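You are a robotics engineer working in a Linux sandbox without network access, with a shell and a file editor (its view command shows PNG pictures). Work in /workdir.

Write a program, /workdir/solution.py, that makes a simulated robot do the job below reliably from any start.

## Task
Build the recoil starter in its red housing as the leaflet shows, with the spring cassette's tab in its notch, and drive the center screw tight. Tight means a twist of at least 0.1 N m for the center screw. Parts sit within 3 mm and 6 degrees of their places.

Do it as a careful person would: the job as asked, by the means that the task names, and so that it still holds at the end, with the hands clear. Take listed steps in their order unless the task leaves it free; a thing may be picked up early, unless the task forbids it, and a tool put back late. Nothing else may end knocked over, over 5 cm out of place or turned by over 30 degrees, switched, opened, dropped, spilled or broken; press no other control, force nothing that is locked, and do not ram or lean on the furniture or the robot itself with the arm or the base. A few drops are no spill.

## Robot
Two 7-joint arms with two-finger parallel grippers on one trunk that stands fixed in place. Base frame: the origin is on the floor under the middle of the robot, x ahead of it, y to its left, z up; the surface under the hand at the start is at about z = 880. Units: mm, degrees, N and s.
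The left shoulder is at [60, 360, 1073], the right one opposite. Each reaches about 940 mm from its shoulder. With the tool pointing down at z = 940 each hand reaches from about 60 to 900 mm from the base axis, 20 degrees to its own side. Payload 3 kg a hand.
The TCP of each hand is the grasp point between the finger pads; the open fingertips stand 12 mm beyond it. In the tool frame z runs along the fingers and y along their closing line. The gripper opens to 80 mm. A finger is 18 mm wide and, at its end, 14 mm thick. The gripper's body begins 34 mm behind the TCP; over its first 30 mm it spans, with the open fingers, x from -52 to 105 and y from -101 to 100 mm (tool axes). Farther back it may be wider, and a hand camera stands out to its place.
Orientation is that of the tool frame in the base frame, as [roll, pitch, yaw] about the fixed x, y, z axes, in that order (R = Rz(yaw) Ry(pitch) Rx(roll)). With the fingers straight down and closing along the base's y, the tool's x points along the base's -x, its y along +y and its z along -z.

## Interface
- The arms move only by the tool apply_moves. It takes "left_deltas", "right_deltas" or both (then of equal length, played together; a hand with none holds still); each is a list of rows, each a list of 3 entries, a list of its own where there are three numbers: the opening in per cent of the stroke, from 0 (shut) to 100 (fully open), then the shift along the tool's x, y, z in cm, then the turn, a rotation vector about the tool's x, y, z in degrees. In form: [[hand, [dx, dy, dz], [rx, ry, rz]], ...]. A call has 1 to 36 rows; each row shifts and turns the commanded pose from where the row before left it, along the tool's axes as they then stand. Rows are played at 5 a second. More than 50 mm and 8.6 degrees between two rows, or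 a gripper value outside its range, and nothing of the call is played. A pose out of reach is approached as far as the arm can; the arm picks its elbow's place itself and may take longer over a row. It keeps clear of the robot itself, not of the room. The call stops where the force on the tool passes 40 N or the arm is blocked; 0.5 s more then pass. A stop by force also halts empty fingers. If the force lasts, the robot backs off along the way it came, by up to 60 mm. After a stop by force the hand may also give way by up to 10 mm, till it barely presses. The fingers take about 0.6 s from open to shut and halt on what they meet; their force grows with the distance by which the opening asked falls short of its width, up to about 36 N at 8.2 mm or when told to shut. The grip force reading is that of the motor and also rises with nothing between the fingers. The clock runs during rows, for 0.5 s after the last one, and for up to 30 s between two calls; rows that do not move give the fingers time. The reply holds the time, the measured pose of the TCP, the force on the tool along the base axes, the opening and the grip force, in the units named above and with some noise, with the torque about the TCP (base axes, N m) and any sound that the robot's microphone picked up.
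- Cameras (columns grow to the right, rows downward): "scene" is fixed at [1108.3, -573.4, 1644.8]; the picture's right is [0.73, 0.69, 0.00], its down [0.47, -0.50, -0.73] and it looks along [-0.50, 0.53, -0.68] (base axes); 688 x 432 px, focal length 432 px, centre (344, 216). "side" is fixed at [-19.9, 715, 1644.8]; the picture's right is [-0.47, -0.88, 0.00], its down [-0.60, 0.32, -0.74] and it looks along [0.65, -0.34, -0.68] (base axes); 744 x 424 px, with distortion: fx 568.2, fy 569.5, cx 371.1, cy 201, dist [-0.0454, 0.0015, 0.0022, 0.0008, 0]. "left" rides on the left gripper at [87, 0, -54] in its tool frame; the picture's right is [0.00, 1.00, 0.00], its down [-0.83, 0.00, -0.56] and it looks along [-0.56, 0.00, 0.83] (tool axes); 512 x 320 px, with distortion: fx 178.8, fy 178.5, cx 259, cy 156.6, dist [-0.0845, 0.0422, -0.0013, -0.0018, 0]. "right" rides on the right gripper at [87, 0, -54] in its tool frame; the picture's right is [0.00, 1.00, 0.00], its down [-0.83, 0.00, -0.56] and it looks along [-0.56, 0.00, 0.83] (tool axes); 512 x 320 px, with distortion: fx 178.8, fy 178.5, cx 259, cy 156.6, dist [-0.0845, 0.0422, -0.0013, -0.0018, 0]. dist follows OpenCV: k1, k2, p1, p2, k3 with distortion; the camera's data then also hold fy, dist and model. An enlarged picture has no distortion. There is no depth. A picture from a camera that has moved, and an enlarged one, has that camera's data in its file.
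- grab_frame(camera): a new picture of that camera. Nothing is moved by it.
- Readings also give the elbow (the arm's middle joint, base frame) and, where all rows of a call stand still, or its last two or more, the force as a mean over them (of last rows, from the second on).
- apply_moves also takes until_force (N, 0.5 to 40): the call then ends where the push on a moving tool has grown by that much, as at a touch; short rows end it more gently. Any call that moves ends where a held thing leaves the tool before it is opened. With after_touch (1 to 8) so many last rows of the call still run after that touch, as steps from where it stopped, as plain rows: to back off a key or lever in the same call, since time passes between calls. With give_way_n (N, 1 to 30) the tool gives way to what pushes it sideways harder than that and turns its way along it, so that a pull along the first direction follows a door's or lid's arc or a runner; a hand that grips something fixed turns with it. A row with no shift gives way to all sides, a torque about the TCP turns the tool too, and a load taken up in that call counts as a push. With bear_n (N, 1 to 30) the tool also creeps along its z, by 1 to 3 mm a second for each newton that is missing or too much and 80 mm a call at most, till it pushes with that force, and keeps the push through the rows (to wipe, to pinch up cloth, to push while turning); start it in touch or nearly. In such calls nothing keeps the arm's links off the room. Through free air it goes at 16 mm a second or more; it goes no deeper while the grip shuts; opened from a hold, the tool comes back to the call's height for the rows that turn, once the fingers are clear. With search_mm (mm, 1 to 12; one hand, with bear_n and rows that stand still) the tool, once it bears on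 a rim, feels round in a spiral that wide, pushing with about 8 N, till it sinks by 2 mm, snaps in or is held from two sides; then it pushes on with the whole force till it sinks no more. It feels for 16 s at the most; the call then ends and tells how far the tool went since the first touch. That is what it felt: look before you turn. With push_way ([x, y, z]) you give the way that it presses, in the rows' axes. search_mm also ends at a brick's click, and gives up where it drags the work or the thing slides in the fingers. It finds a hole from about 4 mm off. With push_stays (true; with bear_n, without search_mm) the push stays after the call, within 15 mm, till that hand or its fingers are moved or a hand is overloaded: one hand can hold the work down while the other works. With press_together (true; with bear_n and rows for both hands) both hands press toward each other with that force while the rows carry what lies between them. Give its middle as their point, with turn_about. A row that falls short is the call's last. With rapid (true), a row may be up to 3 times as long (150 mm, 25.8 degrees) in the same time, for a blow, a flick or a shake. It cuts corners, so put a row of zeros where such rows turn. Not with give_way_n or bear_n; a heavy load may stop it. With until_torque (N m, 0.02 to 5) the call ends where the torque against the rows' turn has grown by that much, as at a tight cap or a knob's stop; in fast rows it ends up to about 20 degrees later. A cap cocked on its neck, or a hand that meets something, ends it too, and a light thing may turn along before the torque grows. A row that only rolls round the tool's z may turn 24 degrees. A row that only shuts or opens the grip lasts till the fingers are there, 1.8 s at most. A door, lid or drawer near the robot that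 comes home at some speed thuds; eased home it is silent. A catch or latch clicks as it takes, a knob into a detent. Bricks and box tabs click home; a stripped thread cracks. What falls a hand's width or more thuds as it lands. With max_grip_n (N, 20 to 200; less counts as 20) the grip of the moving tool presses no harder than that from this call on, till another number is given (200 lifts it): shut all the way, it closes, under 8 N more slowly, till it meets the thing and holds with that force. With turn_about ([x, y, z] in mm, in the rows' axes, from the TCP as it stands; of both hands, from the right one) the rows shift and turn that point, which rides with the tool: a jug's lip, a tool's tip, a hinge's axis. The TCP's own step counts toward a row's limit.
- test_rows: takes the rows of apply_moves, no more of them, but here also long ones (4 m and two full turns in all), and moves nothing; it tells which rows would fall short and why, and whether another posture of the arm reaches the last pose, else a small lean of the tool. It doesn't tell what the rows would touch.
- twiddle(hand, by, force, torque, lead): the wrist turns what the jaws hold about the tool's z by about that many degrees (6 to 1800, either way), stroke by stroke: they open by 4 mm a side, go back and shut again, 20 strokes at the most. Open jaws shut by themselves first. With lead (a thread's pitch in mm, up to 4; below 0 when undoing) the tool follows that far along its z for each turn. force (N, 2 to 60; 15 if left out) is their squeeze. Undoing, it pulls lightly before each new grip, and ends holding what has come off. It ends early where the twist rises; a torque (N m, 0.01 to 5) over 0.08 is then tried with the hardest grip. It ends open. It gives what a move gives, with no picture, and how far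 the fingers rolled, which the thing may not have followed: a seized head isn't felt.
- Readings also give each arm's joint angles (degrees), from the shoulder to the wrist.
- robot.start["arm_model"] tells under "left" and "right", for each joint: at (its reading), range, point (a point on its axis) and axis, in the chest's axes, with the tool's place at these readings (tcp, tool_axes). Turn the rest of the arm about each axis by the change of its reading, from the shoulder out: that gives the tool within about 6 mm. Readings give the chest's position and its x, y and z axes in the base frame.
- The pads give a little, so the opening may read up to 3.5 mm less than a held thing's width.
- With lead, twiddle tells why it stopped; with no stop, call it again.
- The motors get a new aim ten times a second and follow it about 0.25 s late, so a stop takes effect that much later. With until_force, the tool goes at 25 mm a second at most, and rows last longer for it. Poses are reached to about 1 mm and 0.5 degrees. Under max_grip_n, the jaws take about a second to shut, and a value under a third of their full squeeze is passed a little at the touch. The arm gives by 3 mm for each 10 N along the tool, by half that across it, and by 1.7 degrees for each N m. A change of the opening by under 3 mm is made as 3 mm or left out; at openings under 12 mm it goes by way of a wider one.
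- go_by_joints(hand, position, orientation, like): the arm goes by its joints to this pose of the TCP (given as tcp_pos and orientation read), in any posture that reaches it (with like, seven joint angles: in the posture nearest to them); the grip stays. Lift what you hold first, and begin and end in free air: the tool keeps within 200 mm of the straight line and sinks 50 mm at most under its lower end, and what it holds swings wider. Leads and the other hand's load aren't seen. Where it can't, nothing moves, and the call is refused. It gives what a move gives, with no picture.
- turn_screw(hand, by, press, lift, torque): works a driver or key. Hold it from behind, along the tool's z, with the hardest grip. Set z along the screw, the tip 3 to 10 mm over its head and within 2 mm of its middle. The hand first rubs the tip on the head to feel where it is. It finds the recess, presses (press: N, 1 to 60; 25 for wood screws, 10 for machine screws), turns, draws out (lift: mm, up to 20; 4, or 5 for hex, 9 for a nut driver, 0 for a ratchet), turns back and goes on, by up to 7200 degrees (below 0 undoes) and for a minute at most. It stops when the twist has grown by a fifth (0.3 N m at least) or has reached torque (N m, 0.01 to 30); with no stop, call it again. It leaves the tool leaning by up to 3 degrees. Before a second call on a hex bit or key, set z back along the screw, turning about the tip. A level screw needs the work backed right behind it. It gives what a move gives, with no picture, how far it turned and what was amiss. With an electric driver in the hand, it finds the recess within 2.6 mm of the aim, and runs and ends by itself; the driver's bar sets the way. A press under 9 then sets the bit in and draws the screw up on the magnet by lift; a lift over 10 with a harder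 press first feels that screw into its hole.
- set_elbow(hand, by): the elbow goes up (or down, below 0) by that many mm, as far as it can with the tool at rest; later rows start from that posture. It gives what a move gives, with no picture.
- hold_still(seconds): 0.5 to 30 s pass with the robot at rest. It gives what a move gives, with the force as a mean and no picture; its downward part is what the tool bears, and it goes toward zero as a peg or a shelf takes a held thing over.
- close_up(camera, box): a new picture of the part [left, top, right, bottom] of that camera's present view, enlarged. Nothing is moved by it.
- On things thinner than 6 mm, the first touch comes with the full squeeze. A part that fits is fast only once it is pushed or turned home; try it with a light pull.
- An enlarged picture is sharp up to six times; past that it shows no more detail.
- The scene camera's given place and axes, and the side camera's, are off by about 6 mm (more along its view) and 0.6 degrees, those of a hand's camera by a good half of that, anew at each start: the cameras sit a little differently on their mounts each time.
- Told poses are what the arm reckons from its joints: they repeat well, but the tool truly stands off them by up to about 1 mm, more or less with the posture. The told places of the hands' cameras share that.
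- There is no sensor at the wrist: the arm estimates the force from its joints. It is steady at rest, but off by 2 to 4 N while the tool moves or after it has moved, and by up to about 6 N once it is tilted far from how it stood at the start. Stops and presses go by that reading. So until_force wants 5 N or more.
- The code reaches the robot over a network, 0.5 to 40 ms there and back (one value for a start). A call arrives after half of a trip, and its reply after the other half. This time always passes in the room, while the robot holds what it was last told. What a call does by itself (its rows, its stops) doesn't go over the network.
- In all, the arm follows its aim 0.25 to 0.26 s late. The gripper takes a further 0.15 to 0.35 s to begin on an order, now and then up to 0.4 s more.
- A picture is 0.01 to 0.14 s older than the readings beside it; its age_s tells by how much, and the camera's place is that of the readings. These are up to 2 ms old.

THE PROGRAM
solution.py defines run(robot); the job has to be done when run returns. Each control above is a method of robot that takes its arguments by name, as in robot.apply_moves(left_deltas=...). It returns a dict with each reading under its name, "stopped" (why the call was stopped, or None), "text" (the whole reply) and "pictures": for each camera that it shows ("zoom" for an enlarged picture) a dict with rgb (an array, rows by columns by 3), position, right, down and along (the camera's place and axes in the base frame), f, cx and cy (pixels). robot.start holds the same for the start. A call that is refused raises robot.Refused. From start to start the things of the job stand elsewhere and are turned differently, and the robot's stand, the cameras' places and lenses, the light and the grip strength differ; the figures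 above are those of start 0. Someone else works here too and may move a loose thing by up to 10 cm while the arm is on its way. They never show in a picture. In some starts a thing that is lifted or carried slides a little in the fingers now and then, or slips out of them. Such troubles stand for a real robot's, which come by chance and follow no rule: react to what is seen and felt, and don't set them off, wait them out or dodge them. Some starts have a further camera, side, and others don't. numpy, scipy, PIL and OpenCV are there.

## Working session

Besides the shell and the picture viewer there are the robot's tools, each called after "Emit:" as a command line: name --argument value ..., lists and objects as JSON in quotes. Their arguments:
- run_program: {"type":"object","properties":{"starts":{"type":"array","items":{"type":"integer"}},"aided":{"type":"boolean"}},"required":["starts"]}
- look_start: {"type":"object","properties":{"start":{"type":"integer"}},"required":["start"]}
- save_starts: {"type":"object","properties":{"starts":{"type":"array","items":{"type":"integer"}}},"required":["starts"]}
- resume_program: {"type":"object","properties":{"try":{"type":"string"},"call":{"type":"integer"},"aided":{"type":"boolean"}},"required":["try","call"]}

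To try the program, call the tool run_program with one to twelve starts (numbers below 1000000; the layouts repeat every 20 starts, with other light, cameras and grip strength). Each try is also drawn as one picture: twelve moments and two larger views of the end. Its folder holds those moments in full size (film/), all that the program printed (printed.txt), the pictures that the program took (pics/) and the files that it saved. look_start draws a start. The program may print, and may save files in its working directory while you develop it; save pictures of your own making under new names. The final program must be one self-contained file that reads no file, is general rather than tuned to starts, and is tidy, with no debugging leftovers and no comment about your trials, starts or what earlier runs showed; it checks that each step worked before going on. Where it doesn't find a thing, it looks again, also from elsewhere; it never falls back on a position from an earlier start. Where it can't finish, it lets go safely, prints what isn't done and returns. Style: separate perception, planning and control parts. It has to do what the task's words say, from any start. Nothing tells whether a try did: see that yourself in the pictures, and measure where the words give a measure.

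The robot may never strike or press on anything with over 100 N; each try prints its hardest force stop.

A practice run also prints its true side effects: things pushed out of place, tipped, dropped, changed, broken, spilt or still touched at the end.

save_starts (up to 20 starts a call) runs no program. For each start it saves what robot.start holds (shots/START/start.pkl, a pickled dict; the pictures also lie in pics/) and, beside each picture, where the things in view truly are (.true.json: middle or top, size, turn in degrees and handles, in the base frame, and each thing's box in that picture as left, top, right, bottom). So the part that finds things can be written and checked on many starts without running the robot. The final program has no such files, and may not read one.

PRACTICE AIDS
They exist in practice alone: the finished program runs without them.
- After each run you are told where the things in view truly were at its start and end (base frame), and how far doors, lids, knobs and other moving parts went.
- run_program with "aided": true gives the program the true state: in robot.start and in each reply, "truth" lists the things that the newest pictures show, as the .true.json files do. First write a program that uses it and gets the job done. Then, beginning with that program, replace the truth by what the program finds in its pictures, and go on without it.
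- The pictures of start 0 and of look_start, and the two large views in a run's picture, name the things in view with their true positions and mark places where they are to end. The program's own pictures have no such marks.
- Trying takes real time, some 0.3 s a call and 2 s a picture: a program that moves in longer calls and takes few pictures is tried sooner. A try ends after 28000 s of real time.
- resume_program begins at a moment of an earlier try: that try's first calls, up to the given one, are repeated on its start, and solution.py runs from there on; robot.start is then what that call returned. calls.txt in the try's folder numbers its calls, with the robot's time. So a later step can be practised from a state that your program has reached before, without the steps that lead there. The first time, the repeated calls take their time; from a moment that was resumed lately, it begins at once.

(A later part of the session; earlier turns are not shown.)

```bash
cd /workdir; cat dev/src/c_vision.py
```

```text
# ---------------------------------------------------------------------------
# Perception: pictures in, poses out
# ---------------------------------------------------------------------------

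def camera_pose(picture):
    """A picture's told camera pose: x to the right, y down, z along the view."""
    axes = np.column_stack([picture['right'], picture['down'], picture['along']])
    return pose(picture['position'], Rotation.from_matrix(axes).as_rotvec(degrees=True))


class View:
    """An undistorted picture, where it was taken from, and what stood in the way."""

    def __init__(self, picture, camera, white=None, blinds=()):
        self.rgb = picture['rgb'].astype(np.float32)
        self.focal, self.centre = picture['f'], np.array([picture['cx'], picture['cy']])
        self.size = np.array(self.rgb.shape[1::-1])
        self.camera, self.white, self.blinds = camera, white, list(blinds)
        self.tone = cv2.GaussianBlur(np.log(self.rgb + 25), (0, 0), 0.8)
        self.maps = {}

    @property
    def eye(self):
        return origin(self.camera)

    def pixels(self, points):
        local = (points - self.eye) @ self.camera[:3, :3]
        return self.centre + self.focal * local[..., :2] / np.maximum(local[..., 2:], 1)

    def rays(self, pixels):
        flat = (np.asarray(pixels, float) - self.centre) / self.focal
        return np.concatenate([flat, 1 + 0 * flat[..., :1]], -1) @ self.camera[:3, :3].T

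    def on_level(self, pixels, height):
        """The points at this height that the pixels show."""
        rays = self.rays(pixels)
        return self.eye + rays * ((height - self.eye[2]) / np.minimum(rays[..., 2], -0.05))[..., None]

    def scale(self, point):
        """Pixels per mm at a point."""
        return self.focal / max((point - self.eye) @ axis(self.camera), 20)

    def within(self, pixels, border=2):
        return np.all((pixels > border) & (pixels < self.size - border), -1)

    def lookup(self, image, pixels):
        cells = np.clip(pixels, 0, self.size - 1).astype(int)
        return image[cells[..., 1], cells[..., 0]]

    def unblocked(self, points, others=()):
        """Which points neither the fingers nor these other things hide."""
        free = np.ones(len(points), bool)
        for shape, frame in [*self.blinds, *others]:
            back = inverse(frame)
            free &= ~shape.hides(placed(back, points), point_in(back, self.eye))
        return free

    def open_map(self):
        """The pixels that the fingers leave free."""
        if 'open' not in self.maps:
            image = np.ones(self.rgb.shape[:2], np.uint8)
            for shape, frame in self.blinds:
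                for solid in shape.solids:
                    corners = [[*xy, z] for xy in solid.corners for z in (solid.low, solid.high)]
                    cv2.fillConvexPoly(image, cv2.convexHull(self.pixels(placed(frame, corners)).astype(np.int32)), 0)
            self.maps['open'] = cv2.erode(image, np.ones((5, 5), np.uint8)) > 0
        return self.maps['open']

    def edge_map(self, blur):
        """Per pixel, how sure an edge is there, as a vector at twice the angle of its normal."""
        blur = 2 ** round(np.log2(max(blur, 1)))
        if blur not in self.maps:
            tone = cv2.GaussianBlur(self.tone, (0, 0), blur / 2) if blur > 1 else self.tone
            du, dv = (cv2.Sobel(tone, cv2.CV_32F, *order) * (blur + 1) / 8 for order in ((1, 0), (0, 1)))
            double = np.dstack([np.sum(du * du - dv * dv, 2), np.sum(2 * du * dv, 2)])
            strength = np.sqrt(length(double))[..., None]
            sure = unit(double) * strength / (strength + 0.09)
            self.maps[blur] = cv2.GaussianBlur(sure, (0, 0), blur / 3)
        return self.maps[blur]

    def colour_map(self, colour):
        """Per pixel, whether it may belong to a thing of this colour."""
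        if colour not in self.maps:
            red, green, blue = np.moveaxis(np.log((cv2.GaussianBlur(self.rgb, (0, 0), 1) + 8) / self.white), 2, 0)
            self.maps[colour] = (colour(red - green, green - blue, green) * self.open_map()).astype(np.float32)
        return self.maps[colour]

    def patch_map(self, colour, radius):
        """Per pixel, by how much more of the colour lies within this many pixels than round about."""
        shrink = min(1.0, 6 / radius)
        image = cv2.resize(self.colour_map(colour), None, fx=shrink, fy=shrink, interpolation=cv2.INTER_AREA)
        inner, outer = (cv2.GaussianBlur(image, (0, 0), radius * shrink * share) for share in (0.6, 1.6))
        return cv2.resize(inner - outer, self.size, interpolation=cv2.INTER_CUBIC)

    def nearest_edges(self, pixels, normals, reach):
        """Along each normal, the offset to the likeliest edge, and that edge's weight."""
        steps = np.arange(-reach - 1, reach + 1.01, 0.5)
        across = pixels[:, None] + steps[:, None] * normals[:, None] - 0.5
        along = normals[:, None, ::-1] * [1, -1]
        profile = np.mean([cv2.remap(self.tone, (across + k * along).astype(np.float32), None, cv2.INTER_LINEAR,
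                                     borderMode=cv2.BORDER_REPLICATE) for k in (-1.5, 0, 1.5)], 0)
        slope = length(profile[:, 2:] - profile[:, :-2])
        before, here, after = slope[:, :-2], slope[:, 1:-1], slope[:, 2:]
        steps = steps[2:-2]
        merit = np.sqrt(here) * ((here >= after) & (here > before)) * np.exp(-(steps / reach) ** 2)
        best = merit.argmax(1)
        before, here, after = (values[np.arange(len(best)), best] for values in (before, here, after))
        offsets = steps[best] + np.clip((before - after) / np.minimum(before - 2 * here + after, -1e-9), -1, 1) / 4
        return offsets, (merit.max(1) > 0.1) * np.minimum(1, here / 0.06)


def likeness(shape, frames, view, blur, colour=None, stride=1):
    """How well the shape, at each of many poses, lies on a view's edges and colours: 0 to 1."""
    eyes = np.einsum('nij,ni->nj', frames[:, :3, :3], view.eye - origin(frames))
    points, tangents, facing = shape.contours(eyes, stride)
    pixels = view.pixels(placed(frames, points))
    du, dv = np.moveaxis(unit(view.pixels(placed(frames, points + 0.1 * tangents)) - pixels), -1, 0)
    edge = view.lookup(view.edge_map(blur * view.scale(origin(frames).mean(0))), pixels)
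    agreement = np.maximum(edge[..., 0] * (dv * dv - du * du) - edge[..., 1] * 2 * du * dv, -0.1)
    shown = view.within(pixels) & view.lookup(view.open_map(), pixels)
    score = np.sum(facing * np.where(shown, agreement, 0.15), 1) / np.maximum(facing.sum(1), 1)
    if colour:
        pixels = view.pixels(placed(frames, shape.core))
        shown = view.within(pixels) & view.lookup(view.open_map(), pixels)
        score *= 0.2 + 0.8 * np.where(shown, view.lookup(view.colour_map(colour), pixels), 0.6).mean(1)
    return score


def climb(shape, frames, views, spread, colour=None, rounds=6, crowd=400):
    """Random search from these poses for the likest one.

    The spread gives the first steps: shifts along and turns about the base axes.
    Returns the pose and its likeness.
    """
    random = np.random.default_rng(1)
    spread = np.array(spread, float)
    for step in np.geomspace(1, min(0.15, 0.5 / spread[0]), rounds):
        parents = frames[random.integers(len(frames), size=crowd)]
        change = random.normal(size=(crowd, 6)) * spread * step
        middles = point_in(parents, shape.middle)
        frames = np.vstack([frames, pose(middles + change[:, :3], change[:, 3:]) @ shifted(parents, -middles)])
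        blur = max(spread[0] * step * 0.8, 0.35)
        scores = np.mean([likeness(shape, frames, view, blur, colour, 2) for view in views], 0)
        frames = frames[np.argsort(-scores)[:crowd // 20]]
    return frames[0], scores.max()


@dataclass
class Fit:
    """A fitted pose, and the share of the expected contours that were found on it."""
    pose: np.ndarray
    support: float


def visible_contours(shape, frame, view, others):
    eye = point_in(inverse(frame), view.eye)
    points, tangents, facing = (piece[0] for piece in shape.contours(eye[None]))
    points, tangents = points[facing], tangents[facing] @ frame[:3, :3].T
    world = placed(frame, points)
    keep = view.within(view.pixels(world), 4) & ~shape.hides(points, eye) & view.unblocked(world, others)
    return points[keep], unit(view.pixels(world + 0.1 * tangents) - view.pixels(world))[keep, ::-1] * [1, -1]


def fit(sights, frame, slack, others, reaches, pivot):
    """Draws a pose onto the edges in some views.

    The sights are pairs of shape and view.  The slack is how far the pose may
    be from the given one, along and about the shape's own axes at the pivot.
    """
    anchor = inverse(frame @ pose(pivot))
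    slack = np.maximum(slack, 1e-3)
    misses, weights = np.zeros(0), np.zeros(0)
    for reach in reaches:
        targets = []
        for shape, view in sights:
            points, normals = visible_contours(shape, frame, view, others)
            if len(points):
                pixels = view.pixels(placed(frame, points))
                span = max(2, round(reach * view.scale(point_in(frame, shape.middle))))
                offsets, weight = view.nearest_edges(pixels, normals, span)
                targets.append((view, points, normals, np.sum(pixels * normals, 1) + offsets, weight, span))
        for _ in range(4 if targets else 0):
            slopes, misses, weights, robust = [], [], [], []
            for view, points, normals, target, weight, span in targets:
                world = placed(frame, points)
                pixels = view.pixels(world)
                pull = np.column_stack([normals * view.focal, -np.sum(normals * (pixels - view.centre), 1)])
                pull = pull @ view.camera[:3, :3].T @ frame[:3, :3] / ((world - view.eye) @ axis(view.camera))[:, None]
                slopes.append(np.hstack([pull, np.radians(np.cross(points - pivot, pull))]))
                misses.append(target - np.sum(pixels * normals, 1))
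                weights.append(weight)
                robust.append(weight / (1 + (misses[-1] / max(0.6, span / 4)) ** 2))
            slopes, misses, weights, robust = map(np.concatenate, (slopes, misses, weights, robust))
            away = anchor @ frame @ pose(pivot)
            away = np.r_[origin(away), turn_of(away)]
            trust = robust / 2
            step = np.linalg.solve(slopes.T * trust @ slopes + np.diag(slack ** -2.0),
                                   slopes.T @ (trust * misses) - away / slack ** 2)
            frame = frame @ pose(step[:3] + pivot, step[3:]) @ pose(-np.asarray(pivot))
    return Fit(frame, np.sum(weights * (np.abs(misses) < 1.2)) / max(len(misses), 25))


def calibrate(pictures, openings, told_mount):
    """A hand camera's true pose on the tool and its white, from pictures of the fingers."""
    sights = [(finger_shape(opening), View(picture, told_mount)) for picture, opening in zip(pictures, openings)]
    frames = pose(lattice(*[np.arange(-12, 13)] * 3)) @ FINGER_AXES
    frame = frames[np.argmax(sum(likeness(shape, frames, view, 1, stride=2) for shape, view in sights))]
    found = fit(sights, frame, [5, 5, 5, 0.35, 0.35, 0.35], [], (1, 0.6, 0.4, 0.3, 0.3),
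                point_in(inverse(frame), origin(told_mount)))
    view, backs = sights[-1][1], lattice(np.array([-1, 1]) * (openings[-1] / 2 + 11.8), range(-3, 8), (8.7,))
    white = np.median(view.lookup(view.rgb, view.pixels(placed(found.pose, backs))), 0) + 8
    return FINGER_AXES @ inverse(found.pose) @ told_mount, white, found.support


def patches(part, view, level):
    """The pixels about which the part's colour gathers at the part's size, strongest first."""
    colour, _, radius = part.mark
    size = radius * view.scale(view.on_level(view.size / 2, level))
    mass = view.patch_map(colour, size)
    rows, columns = np.nonzero((mass > 0.07) & (mass >= cv2.dilate(mass, np.ones((int(size * 0.8) * 2 + 1,) * 2))))
    order = np.argsort(-mass[rows, columns])
    return np.column_stack([columns, rows])[order] + 0.5


def resting(part):
    """For each of the part's rests: the shape that shows, and its poses, turned all ways, with its mark at the origin."""
    for rest in part.rests:
        frame = pose(turn=swing(unit(rest), UP)) @ pose(-np.asarray(part.mark[1]))
        alike = part.period == 0 and abs(rest[2]) == 1
        yield part.at_rest(frame), frame[None] if alike else spun(np.arange(0, 360, 5)) @ frame


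def tumbled(part, count):
    """Poses of the part, turned every way, with its mark at the origin."""
    turns = Rotation.from_quat(np.random.default_rng(2).normal(size=(count, 4))).as_rotvec(degrees=True)
    return pose(turn=turns) @ pose(-np.asarray(part.mark[1]))


def unlikeliness(frame):
    """A thing is taken to be upside down only on clear evidence."""
    return 0.25 if tilt_of(frame) > 135 else 0.0


def clashes(part, frame, others):
    """Whether the part in this pose would be inside one of the other things."""
    core = placed(frame, part.at_rest(frame).core)
    return any(np.mean(shape.depth(placed(inverse(place), core)) > 0) > 0.3 for shape, place in others)


def guess(part, view, level, others):
    """Poses at which a wide view may show the part, each with its likeness, best first."""
    guesses = []
    stray = max(2.0, part.mark[2] / 5)
    seeds = [(*seed, 0) for seed in resting(part)] + [(part.shape, tumbled(part, 1500), 12)]
    twins = [point_in(frame, part.mark[1]) for shape, frame in others if shape is part.shape]
    for pixel in patches(part, view, level)[:10]:
        if any(length(view.pixels(twin) - pixel) < 0.7 * part.mark[2] * view.scale(twin) for twin in twins):
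            continue
        ray = view.on_level(pixel, np.linspace(level + 70, level, 36))
        beneath = ray[np.argmin(np.r_[view.unblocked(ray, others)[:-1], False])]
        found = []
        for shape, frames, tilt in seeds:
            heights = beneath[2] - placed(frames, part.shape.hull[::4])[..., 2].min(1)
            frames = shifted(frames, view.on_level(pixel, heights))
            frame, score = climb(shape, frames, [view], [stray, stray, 5, tilt, tilt, 10], part.colour)
            found.append((frame, score - unlikeliness(frame) - tilt / 120 - 0.15 * clashes(part, frame, others)))
        guesses.append(max(found, key=lambda pair: pair[1]))
    return sorted(guesses, key=lambda pair: -pair[1])


def refine(shape, views, frame, others, slack):
    """Fits a shape that is near this pose; the slack is for shift, height, tilt and spin."""
    shift, height, tilt, spin = slack
    return fit([(shape, view) for view in views], frame, [shift, shift, height, tilt, tilt, spin], others,
               (1.5, 1.0, 0.6, 0.4), shape.middle)


def track(shape, views, frame, others, slack):
    """Follows a shape that is expected at this pose but may have moved by a few times the slack.

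    A farther pose, and then a spun one, must each be clearly better to be believed.
    """
    shift, height, tilt, spin = slack
    far, _ = climb(shape, frame[None], views, np.array([shift, shift, height, tilt, tilt, spin]) * 1.5)
    straight = moved_to(turned(frame, swing(axis(frame), axis(far)), origin(frame)), origin(far))
    best = refine(shape, views, frame, others, slack)
    for start in (straight, far) if spin else (straight,):
        found = refine(shape, views, start, others, slack)
        best = found if found.support > best.support + 0.04 else best
    return best


def align(views, shape, frame, others, slack=1.5):
    """Moves the cameras of views from one place, so that they show the shape at just this pose."""
    found = track(shape, views, frame, others, (slack, slack, 0.3, 0.5))
    for view in views if found.support > 0.4 else ():
        view.camera = frame @ inverse(found.pose) @ view.camera


def respun(part, views, found, others):
    """Checks a fit's spin, which only small features may show, against all others."""
    if not part.period:
        return found
    shape, pivot = part.at_rest(found.pose), np.asarray(part.mark[1], float)
    frames = found.pose @ pose(pivot) @ spun(np.arange(9, part.period - 8, 1.5)) @ pose(-pivot)
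    start = frames[np.argmax(sum(likeness(shape, frames, view, 0.8) for view in views))]
    start, _ = climb(shape, start[None], views, [1.5, 1.5, 1.5, 0, 0, 3], rounds=4, crowd=200)
    other = refine(shape, views, start, others, (2, 2, 0.5, 4))
    gain = np.mean([np.diff(likeness(shape, np.stack([found.pose, other.pose]), view, 0.8)) for view in views])
    return other if other.support + gain > found.support + 0.03 else found


def unspun(part, frame):
    """Of a round part's equivalent poses, the one with its x uppermost, or ahead when it is upright."""
    if part.period:
        return frame
    return frame @ spun(azimuth((UP if 20 < tilt_of(frame) < 160 else X) @ frame[:3, :3]))


def awry(part, frame):
    """By how many degrees the part is off all ways in which it rests on a level top."""
    return min(angle_between(UP @ unspun(part, frame)[:3, :3], rest) for rest in part.rests)


def triangulated(part, views, mark):
    """The point near the mark at which the part's colour gathers in all views."""
    colour, _, radius = part.mark
    points = mark + lattice(*[np.arange(-20, 21, 2.5)] * 3)
    masses = [view.lookup(view.patch_map(colour, radius * view.scale(mark)), view.pixels(points)) for view in views]
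    return points[np.argmax(np.sum(masses, 0))]


def identify(part, views, frame, others):
    """The pose of a part that lies about there, however it lies, from enlarged views.

    The arm's own error differs a little from view to view, so the support is
    taken from each view by itself.  A part that would have to lean gets less.
    """
    mark = point_in(frame, part.mark[1])
    marks = mark + unit(mark - views[0].eye) * np.linspace(-20, 20, 9)[:, None]
    stray = max(2.5, part.mark[2] / 8)
    seeds = [(part.shape, shifted(tumbled(part, 4000), triangulated(part, views, mark)), 12),
             (part.shape, shifted(frame, marks - mark), 12)]
    for shape, frames in resting(part):
        frames = np.vstack([shifted(frames, point) for point in marks])
        seeds += [(shape, frames, 0), (shape, frames, 12)]
    results = []
    for shape, frames, tilt in seeds:
        start, score = climb(shape, frames, views, [stray, stray, stray, tilt, tilt, 10], part.colour, 7, 600)
        found = refine(part.at_rest(start), views, start, others, (3, 3, tilt + 0.2, 5 * (part.period > 0 or tilt_of(start) > 10)))
        if not clashes(part, found.pose, others):
            results.append((found.support + score - unlikeliness(start) - tilt / 120, found))
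    if not results:
        return Fit(frame, 0.0)
    frame = respun(part, views, max(results, key=lambda result: result[0])[1], others).pose
    support = np.mean([track(part.at_rest(frame), [view], frame, others, (1, 1, 0.5, 0.5)).support for view in views])
    return Fit(unspun(part, frame), support - min(awry(part, frame), 20) / 150)


def oriented_housing(views, frame):
    """Of the housing's three like-looking poses, the one with its black pull handle in place."""
    frames = frame @ spun([0, 120, 240])
    dark = sum(view.lookup(view.colour_map(black), view.pixels(placed(frames, PULL_HANDLE))).mean(1) for view in views)
    return frames[np.argmax(dark)]
```

```bash
cd /workdir; cat dev/src/d_plan.py
```

```text
# ---------------------------------------------------------------------------
# Planning: what is where, and which poses the hands take
# ---------------------------------------------------------------------------

TABLE_HEIGHT = 880.0
LOOKOUT_HEIGHT = 170.0   # of the TCP over the board, for searching
CLEAR_HEIGHT = 80.0      # over the board, an empty hand passes all of the kit
SIDE_ROOM = 280.0        # a looking hand keeps within this to either side of the housing, and so over the board
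SPARE = 8.0              # the open fingers are this much wider than what they take
APPROACH = 28.0          # from this far off a grasp gets its last look
STAND_OFF = 110.0        # from this far off a hand goes straight to the other one
STROKE = 96.0            # the driver's turn at one go
TIGHT = 0.35             # the twist that the screw is seen to bear in the end
LEANS = [*range(-180, -30, 10), *range(-30, 30, 5), *range(30, 180, 10)]
PAD_SPOTS = lattice((0, -3, 3, -6, 6), (2.5, 4, 5.5, 8))  # off the pad's middle line, and back from its tip


@dataclass(eq=False)
class Item:
    """One thing on the bench: its seat on another thing, and where it was last seen."""
    part: Part
    base: object = None
    seat: np.ndarray = None
    pose: np.ndarray = None
    seated: bool = False
    whereabouts: np.ndarray = None  # where to begin searching when it is not at its pose
    refused: list = field(default_factory=list)  # tool poses from which it could not be taken

    @property
    def middle(self):
        return point_in(self.pose, self.part.shape.middle)

    def goal(self, like, exact=False):
        """Its seated pose; of equivalent ones, the one nearest to the given pose.

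        The exact one is where it would be if its base sat just right, too.
        """
        base = self.base
        goal = (base.goal(base.pose) if exact and base.base else base.pose) @ self.seat
        spin = azimuth((inverse(goal) @ levelled(like))[:3, 0])
        period = self.part.period
        return goal @ spun(round(spin / period) * period if period else spin)

    def sits(self):
        if self.base is None:
            return True
        goal = self.goal(self.pose)
        away = length(self.middle - point_in(goal, self.part.shape.middle))
        return away < 2 and difference(goal, self.pose)[1] < 4 and self.base.sits()


class Bench:
    """The things of the job, in the leaflet's order."""

    def __init__(self):
        self.housing = Item(HOUSING, seated=True)
        self.cassette = Item(CASSETTE, self.housing, pose(5 * UP))
        self.reel = Item(REEL, self.housing, pose(15 * UP))
        self.collar = Item(COLLAR, self.housing, pose(38 * UP))
        self.pawls = [Item(PAWL, self.reel, spun(spin) @ pose([*-PAWL_HOLE, 22.75])) for spin in (0, 180)]
        self.plate = Item(PLATE, self.housing, pose(48 * UP))
        self.screw = Item(SCREW, self.plate, pose(3 * UP))
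        self.driver = Item(DRIVER)
        self.steps = [self.cassette, self.reel, self.collar, *self.pawls, self.plate, self.screw]
        self.items = [self.housing, *self.steps, self.driver]

    @property
    def level(self):
        """The height of the board."""
        return TABLE_HEIGHT if self.housing.pose is None else origin(self.housing.pose)[2]

    @property
    def top(self):
        """The height of what is built so far."""
        return max((origin(item.pose)[2] + item.part.shape.hull[:, 2].max() for item in self.items
                    if item.seated and item.pose is not None), default=self.level + CLEAR_HEIGHT)

    @property
    def thread_left(self):
        """The gap between the screw's head and the plate."""
        return max(0.0, origin(self.screw.pose)[2] + HEAD_UNDERSIDE - origin(self.plate.pose)[2] - PLATE_TOP)

    def share_out_pawls(self):
        """The pawl nearer to the housing goes in first."""
        poses = sorted((pawl.pose for pawl in self.pawls),
                       key=lambda frame: np.inf if frame is None else difference(frame, self.housing.pose)[0])
        for pawl, frame in zip(self.pawls, poses):
            pawl.pose = frame

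    def besides(self, *left_out):
        """The shapes and poses of the known things, but for these."""
        return [(item.part.shape, item.pose) for item in self.items if item.pose is not None and item not in left_out]

    def update_assembly(self, item, frame):
        """Takes a new pose of one seated thing; the others shift with it."""
        shift = origin(frame) - origin(item.pose)
        for other in self.items:
            if other.seated:
                other.pose = shifted(other.pose, shift)
        item.pose = frame


class Reach:
    """What one arm can reach, from the robot's own model of it."""

    def __init__(self, start, side):
        model = start['arm_model'][side]
        joints, pointing = np.array(model['point']), np.array(model['tool_axes'])[2]
        wrist = joints[4] - model['tcp']
        self.shoulder = np.array(start['chest position']) + joints[0] @ np.array(start['chest axes'])
        self.side = np.sign(joints[0][1])
        self.span = length(joints[3] - joints[0]) + length(joints[4] - joints[3])
        self.wrist_back, self.wrist_aside = abs(wrist @ pointing), length(np.cross(wrist, pointing))
        self.sense = np.sign(np.dot(model['axis'][6], pointing))
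        self.limits = model['range'][6]

    def _flange(self, position, pointing):
        """From the shoulder to the back of the hand, and its direction across the hand."""
        arm = position - self.wrist_back * pointing - self.shoulder
        return arm, unit(arm - np.sum(arm * pointing, -1, keepdims=True) * pointing)

    def margin(self, tools):
        """How much farther the arm could stretch."""
        arm, outward = self._flange(origin(tools), axis(tools))
        return self.span - length(arm - self.wrist_aside * outward)

    def twist(self, tools):
        """About what the last joint reads."""
        outward = self._flange(origin(tools), axis(tools))[1]
        across = np.einsum('...i,...ij->...j', outward, tools[..., :3, :3]) * [-1, 1, 0]
        return wrapped(self.sense * azimuth(across), np.mean(self.limits))

    def tool(self, position, pointing, twist):
        outward = self._flange(position, pointing)[1]
        x = -heading(self.sense * twist)[:2] @ [outward, np.cross(pointing, outward)]
        frame = pose(position)
        frame[:3, :3] = np.column_stack([x, np.cross(pointing, x), pointing])
        return frame

    def strain(self, tools, rise=0.0):
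        """A cost of holding the tool so and of rising from there; infinite out of reach."""
        margin = np.minimum(self.margin(tools), self.margin(shifted(tools, rise * UP)))
        twist = self.twist(tools)
        cost = (np.maximum(14 - margin, 0) / 8) ** 2 + (twist / 130) ** 2
        return np.where((margin > 2) & (twist > self.limits[0] + 2) & (twist < self.limits[1] - 2), cost, np.inf)

    def within(self, tool):
        """The tool pose, drawn toward the shoulder until it is in reach."""
        while self.margin(tool) < 3:
            tool = shifted(tool, unit(self.shoulder - origin(tool)) * [2, 2, 0])
        return tool

    def viewpoint(self, point, height, aside=0.0):
        """A tool pose at this height from which the camera sees the point clear of the fingers."""
        yaw = azimuth(point - self.shoulder)
        position = np.array([*point[:2], height]) + heading(yaw + 90) * aside
        return self.within(pointing_down(position, yaw - aside / 3))

    def route(self, start, end, floor, load=np.zeros((0, 3))):
        """Poses from start to end on which the hand and its load stay above the floor and the wrist unwinds."""
        points = np.vstack([finger_points(FULL_OPENING), PALM_POINTS, load])
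        twists = self.twist(start), self.twist(end)
        count = int(max(difference(start, end)[0] / 60, abs(twists[1] - twists[0]) / 24, angle_between(axis(start), axis(end)) / 12)) + 1
        route = []
        for share in np.linspace(0, 1, count + 1):
            position, pointing, twist = ((1 - share) * a + share * b for a, b in
                                         ((origin(start), origin(end)), (axis(start), axis(end)), twists))
            tool = self.tool(position, unit(pointing), twist)
            route.append(self.within(shifted(tool, max(0, floor - placed(tool, points)[:, 2].min()) * UP)))
        return route + [end]


def gaps(points, things, floor):
    """How far each point stays from the things and from the floor; 10 at most."""
    flat = points.reshape(-1, 3)
    result = np.minimum(flat[:, 2] - floor, 10)
    spread = length(flat - flat[0]).max()
    for shape, frame in things:
        back = inverse(frame)
        solids = [solid for solid in shape.solids if solid.depth(point_in(back, flat[0])) > -spread - 10]
        local = placed(back, flat) if solids else None
        for solid in solids:
            near = np.nonzero((local[:, 2] < solid.high + 10) & (local[:, 2] > solid.low - 10))[0]
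            result[near] = np.minimum(result[near], -solid.depth(local[near]))
    return result.reshape(points.shape[:-1])


def clearance(tools, points, things, floor=-np.inf):
    """For each tool pose, the least gap of its points."""
    batches = (tools[first:first + 200] for first in range(0, len(tools), 200))
    return np.concatenate([[], *(gaps(placed(batch, points), things, floor).min(1) for batch in batches)])


def way_out(tools):
    """The steepest way up that leads along the pads."""
    closing = tools[..., :3, 1]
    return unit(UP - closing[..., 2:] * closing)


def lowest(shape, frame):
    return placed(frame, shape.hull)[:, 2].min()


def crowding(first, second, widths):
    """For pairs of grasps on one part, a cost of the hands being so near each other; infinite if they touch."""
    costs = 0
    for relative, (own, other) in ((inverse(first) @ second, widths), (inverse(second) @ first, widths[::-1])):
        hand = [(PALM, np.eye(4)), (finger_shape(own), FINGER_AXES)]
        fingers = clearance(relative, np.vstack([finger_points(other), finger_points(other + SPARE)]), hand)
        palm = clearance(relative, PALM_POINTS, hand)
        costs += np.where((fingers > 1) & (palm > 6), (np.maximum(4 - fingers, 0) / 1.4) ** 2, np.inf)
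    return costs


class Grasps:
    """Grasps of one width on a part: a table of tool poses in the part's frame, and what each costs.

    If they go all round, each row is the one before it, turned on about the part's axis.
    """

    def __init__(self, part, width, tools, costs, all_round=False):
        self.width, self.tools, self.costs, self.all_round = width, tools, costs, all_round
        self.fingers, self.palm = (clearance(tools.reshape(-1, 4, 4), points, [(part.shape, np.eye(4))]).reshape(tools.shape[:2])
                                   for points in (finger_points(width + 6), PALM_POINTS))

    def costs_at(self, frame, things, floor, spare, steepest, wanted):
        """A cost for each wanted grasp with the part in this pose; infinite where the hand has no room."""
        tools = frame @ self.tools
        tilts = angle_between(axis(tools), -UP)
        fingers, palm = np.where(wanted & (tilts <= steepest), self.fingers, 0), self.palm.copy()
        for room, points, height in ((fingers, finger_points(self.width + spare), 0), (palm, PALM_POINTS, 0),
                                     (fingers, finger_points(self.width), 0), (fingers, finger_points(self.width + spare), 12)):
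            can = (fingers > 0.2) & (palm > 4)
            room[can] = np.minimum(room[can], clearance(shifted(tools[can], height * way_out(tools[can])), points, things, floor))
        overhang = (tools[..., 0, :3] @ PALM_POINTS.T).max(-1)
        cramped = (np.maximum(3 - fingers, 0) / 1.4) ** 2 + ((10 - palm) / 4) ** 2 + (np.maximum(overhang - 60, 0) / 50) ** 2
        return np.where((fingers > 0.2) & (palm > 4), self.costs + (tilts / 12) ** 2 + cramped, np.inf)


@cache
def jaw_grasps(part, jaw):
    """All grasps by one jaw of a part."""
    closings = heading(np.arange(0, 360, 15)) if jaw.direction is None else np.outer((1, -1), jaw.direction)
    pointing = X if abs(closings[0, 2]) > 0.9 else -UP
    square = pose(np.tile(jaw.point, (len(closings), 1)))
    square[:, :3, :3] = np.stack(np.broadcast_arrays(np.cross(closings, pointing), closings, pointing), -1)
    lean, offset, depth = np.array([(lean, *spot) for lean in LEANS if abs(lean) <= jaw.lean for spot in PAD_SPOTS]).T
    tools = square[:, None] @ pose(turn=np.outer(lean, Y)) @ pose(np.outer(offset, X) + np.outer(depth - FINGERTIP, UP))
    costs = jaw.cost + ((8 - depth) / 3.5) ** 2 + (offset / 3.5) ** 2
    return Grasps(part, jaw.width, tools, costs, jaw.direction is None)


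def firm_grasps(part):
    return [jaw_grasps(part, jaw) for jaw in part.jaws]


def makeshift_grasps(part, frame):
    """Pinches from above on whatever of the part comes between the pads, good enough to move it aside."""
    leans = pose(turn=[lean for lean in lattice(*[range(-45, 46, 15)] * 2, (0,)) if length(lean) < 48])
    turns = inverse(frame) @ (leans[:, None] @ pointing_down(0 * UP, np.arange(0, 360, 15))).reshape(-1, 4, 4)
    turns = moved_to(turns, part.shape.middle)
    body = placed(inverse(turns), part.shape.hull)
    x, y, z = np.moveaxis(body, -1, 0).copy()
    found = []
    for offset, depth in lattice(np.linspace(-1, 1, 11) * (part.shape.radius + 2), (3.5, 5.5, 8, 12, 18, 24)):
        aside = np.abs(x - offset)
        tip = np.min(z, 1, where=aside < 8.7, initial=1e3) + depth
        rim, ends, spots, slips = np.maximum(aside - 8.7, z - tip[:, None]), [], [], []
        for across in (y, -y):
            ends.append(np.max(across, 1, where=rim < 0, initial=-1e3))
            slips.append(ends[-1] - np.max(across, 1, where=rim < -1.5, initial=-2e3))
            touching = (rim < 0) & (across > ends[-1][:, None] - 0.8)
            spots.append(np.einsum('ij,ijk->ik', touching, body) / (touching.sum(1)[:, None] + 1e-9))
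        tools = turns @ pose(np.column_stack([offset + 0 * tip, (ends[0] - ends[1]) / 2, tip - FINGERTIP]))
        costs = (12 + (angle_between(spots[0] - spots[1], Y) / 10) ** 2 + 10 * np.max(slips, 0) ** 2
                 + (offset / 15) ** 2 + 12 / depth)
        found.append((tools, costs, np.ceil((ends[0] + ends[1]) / 3) * 3))
    tools, costs, widths = map(np.concatenate, zip(*found))
    good = (costs < 60) & (widths > 3) & (widths <= FULL_OPENING - SPARE)
    return [Grasps(part, width, tools[None, good & (widths == width)], costs[good & (widths == width)])
            for width in np.unique(widths[good])]


@dataclass
class Choice:
    """What some grasps cost one arm, with the part in one pose; a round part may be spun for them."""
    side: str
    grasps: Grasps
    costs: np.ndarray
    spins: np.ndarray

    @property
    def possible(self):
        return np.isfinite(self.costs)


@dataclass
class Transfer:
    """How a part gets from where it is to a goal: by which arm, held how, and let go in which pose."""
    side: str
    grasp: np.ndarray
    width: float
    goal: np.ndarray
    cost: float
    onward: object = None  # how the other hand goes on with it from that goal
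    shrink: float = 4      # by how much the fingers may shut farther than the width


def cheapest(options):
    return min((option for option in options if np.isfinite(option.cost)), key=lambda option: option.cost, default=None)


class Planner:
    def __init__(self, start, bench):
        self.bench = bench
        self.reach = {side: Reach(start, side) for side in ('left', 'right')}

    def nearer_arm(self, point):
        return min(self.reach, key=lambda side: length(point - self.reach[side].shoulder))

    def beyond(self, point, room):
        """By how much the point lies farther to the left, or below 0 to the right, than this from the housing."""
        aside = point[1] - (0 if self.bench.housing.pose is None else origin(self.bench.housing.pose)[1])
        return aside - np.clip(aside, -room, room)

    def in_reach(self, point):
        return (point[0] > 300 and abs(self.beyond(point, SIDE_ROOM)) < 170
                and any(reach.margin(pointing_down(point)) > -40 for reach in self.reach.values()))

    @property
    def straight_ahead(self):
        return np.mean([reach.shoulder + 0.9 * reach.span * X for reach in self.reach.values()], 0)

    @property
    def open_spot(self):
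        """A place on the table, before the board, where both hands have room."""
        housing = origin(self.bench.housing.pose)
        return np.array([housing[0] - 225, self.straight_ahead[1], housing[2] + JOB_BOARD.solids[0].low])

    def parking(self, side):
        reach = self.reach[side]
        return pointing_down([reach.shoulder[0] + 470, reach.shoulder[1] - reach.side * 50, self.bench.level + 200])

    def lookouts(self, centre):
        """Places over which to search, from the centre outward, as far as an arm gets."""
        spots = np.array([*centre[:2], self.bench.level]) + lattice((0, -150, -300), (0, -190, 190, -380, 380, -570, 570), (0,))
        spots = [spot for spot in spots if spot[0] > 350 and abs(self.beyond(spot, SIDE_ROOM)) < 130]
        return sorted(spots, key=lambda spot: length((spot - centre)[:2]))

    def obstacles(self, item):
        return self.bench.besides(item) + [(shape, levelled(self.bench.housing.pose)) for shape in (JOB_BOARD, KEEP_OUT)]

    def floor_under(self, item, frame):
        return min(self.bench.level, lowest(item.part.at_rest(frame), frame))

    def choices(self, item, grasps, frame, spare, steepest, rise, wanted=True):
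        """For each arm that can, what it costs to hold the item by these grasps in this pose and to rise from there."""
        strains = {side: reach.strain(frame @ grasps.tools, rise) for side, reach in self.reach.items()}
        wanted = wanted & np.isfinite(list(strains.values())).any(0)
        costs = grasps.costs_at(frame, self.obstacles(item), self.floor_under(item, frame), spare, steepest, wanted)
        choices = [Choice(side, grasps, costs + strain, np.zeros(costs.shape)) for side, strain in strains.items()]
        return [choice for choice in choices if choice.possible.any()]

    def takings(self, item, kinds):
        """The choices for taking the item from where it lies; what has failed before costs more."""
        choices = [choice for grasps in kinds for choice in self.choices(item, grasps, item.pose, SPARE, 48, APPROACH)]
        for choice, tool in itertools.product(choices, item.refused):
            distance, angle = difference(tool, (item.pose @ choice.grasps.tools).reshape(-1, 4, 4))
            choice.costs += 6 * np.exp(-(distance / 4) ** 2 - (angle / 25) ** 2).reshape(choice.costs.shape)
        return choices

    def leavings(self, item, goal, steepest):
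        """The choices for leaving the item at the goal."""
        rise = max(self.bench.top + 8 - lowest(item.part.shape, goal), 15)
        choices = [choice for grasps in firm_grasps(item.part) for choice in self.choices(item, grasps, goal, 5, steepest, rise)]
        for choice in choices:
            if item.part.period == 0 and choice.grasps.all_round:
                costs = choice.costs
                choice.spins = (costs.argmin(0) - np.arange(len(costs))[:, None]) * 360 / len(costs)
                choice.costs = np.broadcast_to(costs.min(0), costs.shape)
        return choices

    @staticmethod
    def transfer(takings, leavings, goal):
        """The best way for one hand to bring an item to the goal, if there is one."""
        options = []
        for taking, leaving in itertools.product(takings, leavings):
            if (taking.side, taking.grasps) == (leaving.side, leaving.grasps):
                costs, grasps = taking.costs + leaving.costs, taking.grasps
                best = np.unravel_index(costs.argmin(), costs.shape)
                options.append(Transfer(taking.side, grasps.tools[best], grasps.width, goal @ spun(leaving.spins[best]), costs[best]))
        return cheapest(options)

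    def meeting(self, grasps):
        """The best pose for a part that both hands hold by these grasps, over the open spot, and its cost."""
        across = swing(axis(grasps['right']) - axis(grasps['left']), Y)
        frames = pose(self.open_spot * [1, 1, 0], np.outer(np.arange(0, 360, 10), Y)) @ pose(turn=across)
        depths = np.min([placed(frames @ grasp, PALM_POINTS)[..., 2].min(1) for grasp in grasps.values()], 0)
        frames = shifted(frames, np.outer(self.bench.level + 30 - np.minimum(depths, -30), UP))
        costs = -depths / 50
        for side, grasp in grasps.items():
            reach, tools = self.reach[side], frames @ grasp
            costs += reach.strain(tools) + (angle_between(axis(tools), -UP) / 40) ** 2
            costs += ((reach.twist(tools) - np.mean(reach.limits)) / 110) ** 6
        return frames[costs.argmin()], costs.min()

    def relay(self, takings, leavings, goal):
        """The best way for one hand to take an item and pass it to the other, if there is one."""
        options = []
        for first, second in itertools.product(takings, leavings):
            if first.side == second.side:
                continue
            gives, takes = first.grasps.tools[first.possible], second.grasps.tools[second.possible]
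            costs = first.costs[first.possible][:, None] + second.costs[second.possible]
            costs[axis(gives) @ axis(takes).T > -0.25] = np.inf
            i, k = np.divmod(np.argsort(costs, axis=None)[:min(4000, np.isfinite(costs).sum())], len(takes))
            costs = costs[i, k] + crowding(gives[i], takes[k], (first.grasps.width, second.grasps.width))
            for best in np.argsort(costs)[:min(40, np.isfinite(costs).sum())]:
                give, take, spin = gives[i[best]], takes[k[best]], second.spins[second.possible][k[best]]
                frame, cost = self.meeting({first.side: give, second.side: take})
                options.append(Transfer(first.side, give, first.grasps.width, frame, cost + costs[best],
                                        Transfer(second.side, take, second.grasps.width, goal @ spun(spin), 0)))
        return cheapest(options)

    def delivery(self, item):
        """How the item gets to its seat: by one hand if that is easy, else from hand to hand."""
        goal = item.goal(item.pose)
        choices = self.takings(item, firm_grasps(item.part)), self.leavings(item, goal, 30)
        direct = self.transfer(*choices, goal)
        return direct if direct and direct.cost < 35 else self.relay(*choices, goal) or direct

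    def laying(self, item, goal):
        """The best way for one hand to lay the item down in this pose, if there is one."""
        return self.transfer(self.takings(item, firm_grasps(item.part)), self.leavings(item, goal, 48), goal)

    def removal(self, item):
        """The best way to lay the item on the open spot so that it comes to rest there, if there is one."""
        part, options = item.part, []
        takings = self.takings(item, firm_grasps(part) + makeshift_grasps(part, item.pose))
        limit = min((taking.costs.min() for taking in takings), default=0) + 25
        turns = [(0 * UP, 60)]
        for (rank, rest), tilt in itertools.product(enumerate(part.bare_rests), (0, 15, 30)):
            turn = swing(item.pose[:3, :3] @ rest, UP)
            turns.append((turn - unit(turn) * min(tilt, length(turn)), 5 * rank + tilt / 3))
        for (turn, drawback), yaw in itertools.product(turns, range(30, 360, 60)):
            frame = spun(yaw) @ pose(turn=turn) @ item.pose
            goal = shifted(frame, self.open_spot - [*point_in(frame, part.shape.middle)[:2], lowest(part.shape, frame)])
            for taking in (taking for taking in takings if taking.costs.min() < limit):
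                option = self.transfer([taking], self.choices(item, taking.grasps, goal, 5, 48, 50, taking.costs < limit), goal)
                if option:
                    options.append(replace(option, cost=option.cost + drawback, shrink=option.width - 2.5))
        return cheapest(options)

    def nudge(self, item):
        """The best straight push with shut fingers that brings the item into the open, if there is one."""
        things, floor = self.obstacles(item), lowest(item.part.shape, item.pose)
        pitfalls = [(REEL_GAP, self.bench.housing.pose)] * self.bench.reel.seated
        body, hand = placed(item.pose, item.part.shape.hull[::5]), np.vstack([finger_points(0), PALM_POINTS])
        surroundings = item.middle + np.vstack([heading(np.arange(0, 360, 20)) * radius for radius in range(12, 48, 5)])
        runs, options = np.arange(0, 81, 4), []
        for bearing in range(0, 360, 15):
            way, shifts = heading(bearing), pose(np.outer(runs, heading(bearing)))
            blocked = np.mean(gaps(placed(shifts, body), things + pitfalls, -np.inf) < -1, 1)
            cramped = np.mean(gaps(placed(shifts, surroundings), things, -np.inf) < 0, 1)
            drawback = (400 * np.maximum.accumulate(blocked) + 100 * (blocked + cramped) + runs / 60
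                        + length(item.middle + origin(shifts) - self.open_spot) / 15)
            for turn, aside, height in itertools.product(range(0, 360, 90), (0, -5, 5, -10, 10), (1.5, 6)):
                tool = pointing_down([*item.middle[:2], floor + FINGERTIP + height] + aside * heading(bearing + 90), bearing + turn)
                tool = shifted(tool, way * ((body @ way).min() - (placed(tool, hand[hand[:, 2] > 0]) @ way).max() - 2))
                clear = clearance(shifts @ tool, hand, things, self.open_spot[2]) > 0.8
                for side, reach in self.reach.items():
                    costs = np.maximum.accumulate(np.where(clear, reach.strain(shifts @ tool, 20), np.inf))
                    costs += np.maximum(20 - reach.margin(shifts @ pointing_down(item.middle)), 0) / 4
                    costs = np.where(runs > 10, costs + drawback + (aside / 3) ** 2 + 2 * height, np.inf)
                    options.append(Transfer(side, inverse(item.pose) @ tool, 0, shifts[costs.argmin()] @ item.pose, costs.min()))
        return cheapest(options)

    def over_screw(self, side):
        """The upright tool pose whose fingertips go round the screw's head."""
        head = point_in(self.bench.screw.pose, (HEAD_UNDERSIDE + 1.3) * UP)
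        return pointing_down(head + FINGERTIP * UP, azimuth(head - self.reach[side].shoulder))

    def driving(self):
        """The best way to take the driver and stand it on the screw, at the start of a stroke."""
        head, options = point_in(self.bench.screw.pose, HEAD_TOP * UP), []
        for taking in self.takings(self.bench.driver, [jaw_grasps(DRIVER, DRIVING_JAW)]):
            reach, costs = self.reach[taking.side], taking.costs
            grasp = taking.grasps.tools[np.unravel_index(costs.argmin(), costs.shape)]
            yaw = azimuth(head - reach.shoulder) - 15 * reach.side + STROKE / 2
            goal = pose(head) @ spun(yaw - azimuth(axis(grasp)))
            strain = reach.strain(goal @ spun([0, -STROKE]) @ grasp, 20).sum()
            options.append(Transfer(taking.side, grasp, DRIVING_JAW.width, goal, costs.min() + strain))
        return cheapest(options)

    def side_views(self, side, point):
        """Two tool poses from which a hand sees a point that the other hand stands over."""
        reach = self.reach[side]
        bearings = azimuth(reach.shoulder - point) - reach.side * np.array([15, 52])
        return [reach.within(pointing_down(point + heading(bearing) * away + 80 * UP, bearing + 180, 12))
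                for bearing, away in zip(bearings, (160, 190))]
```

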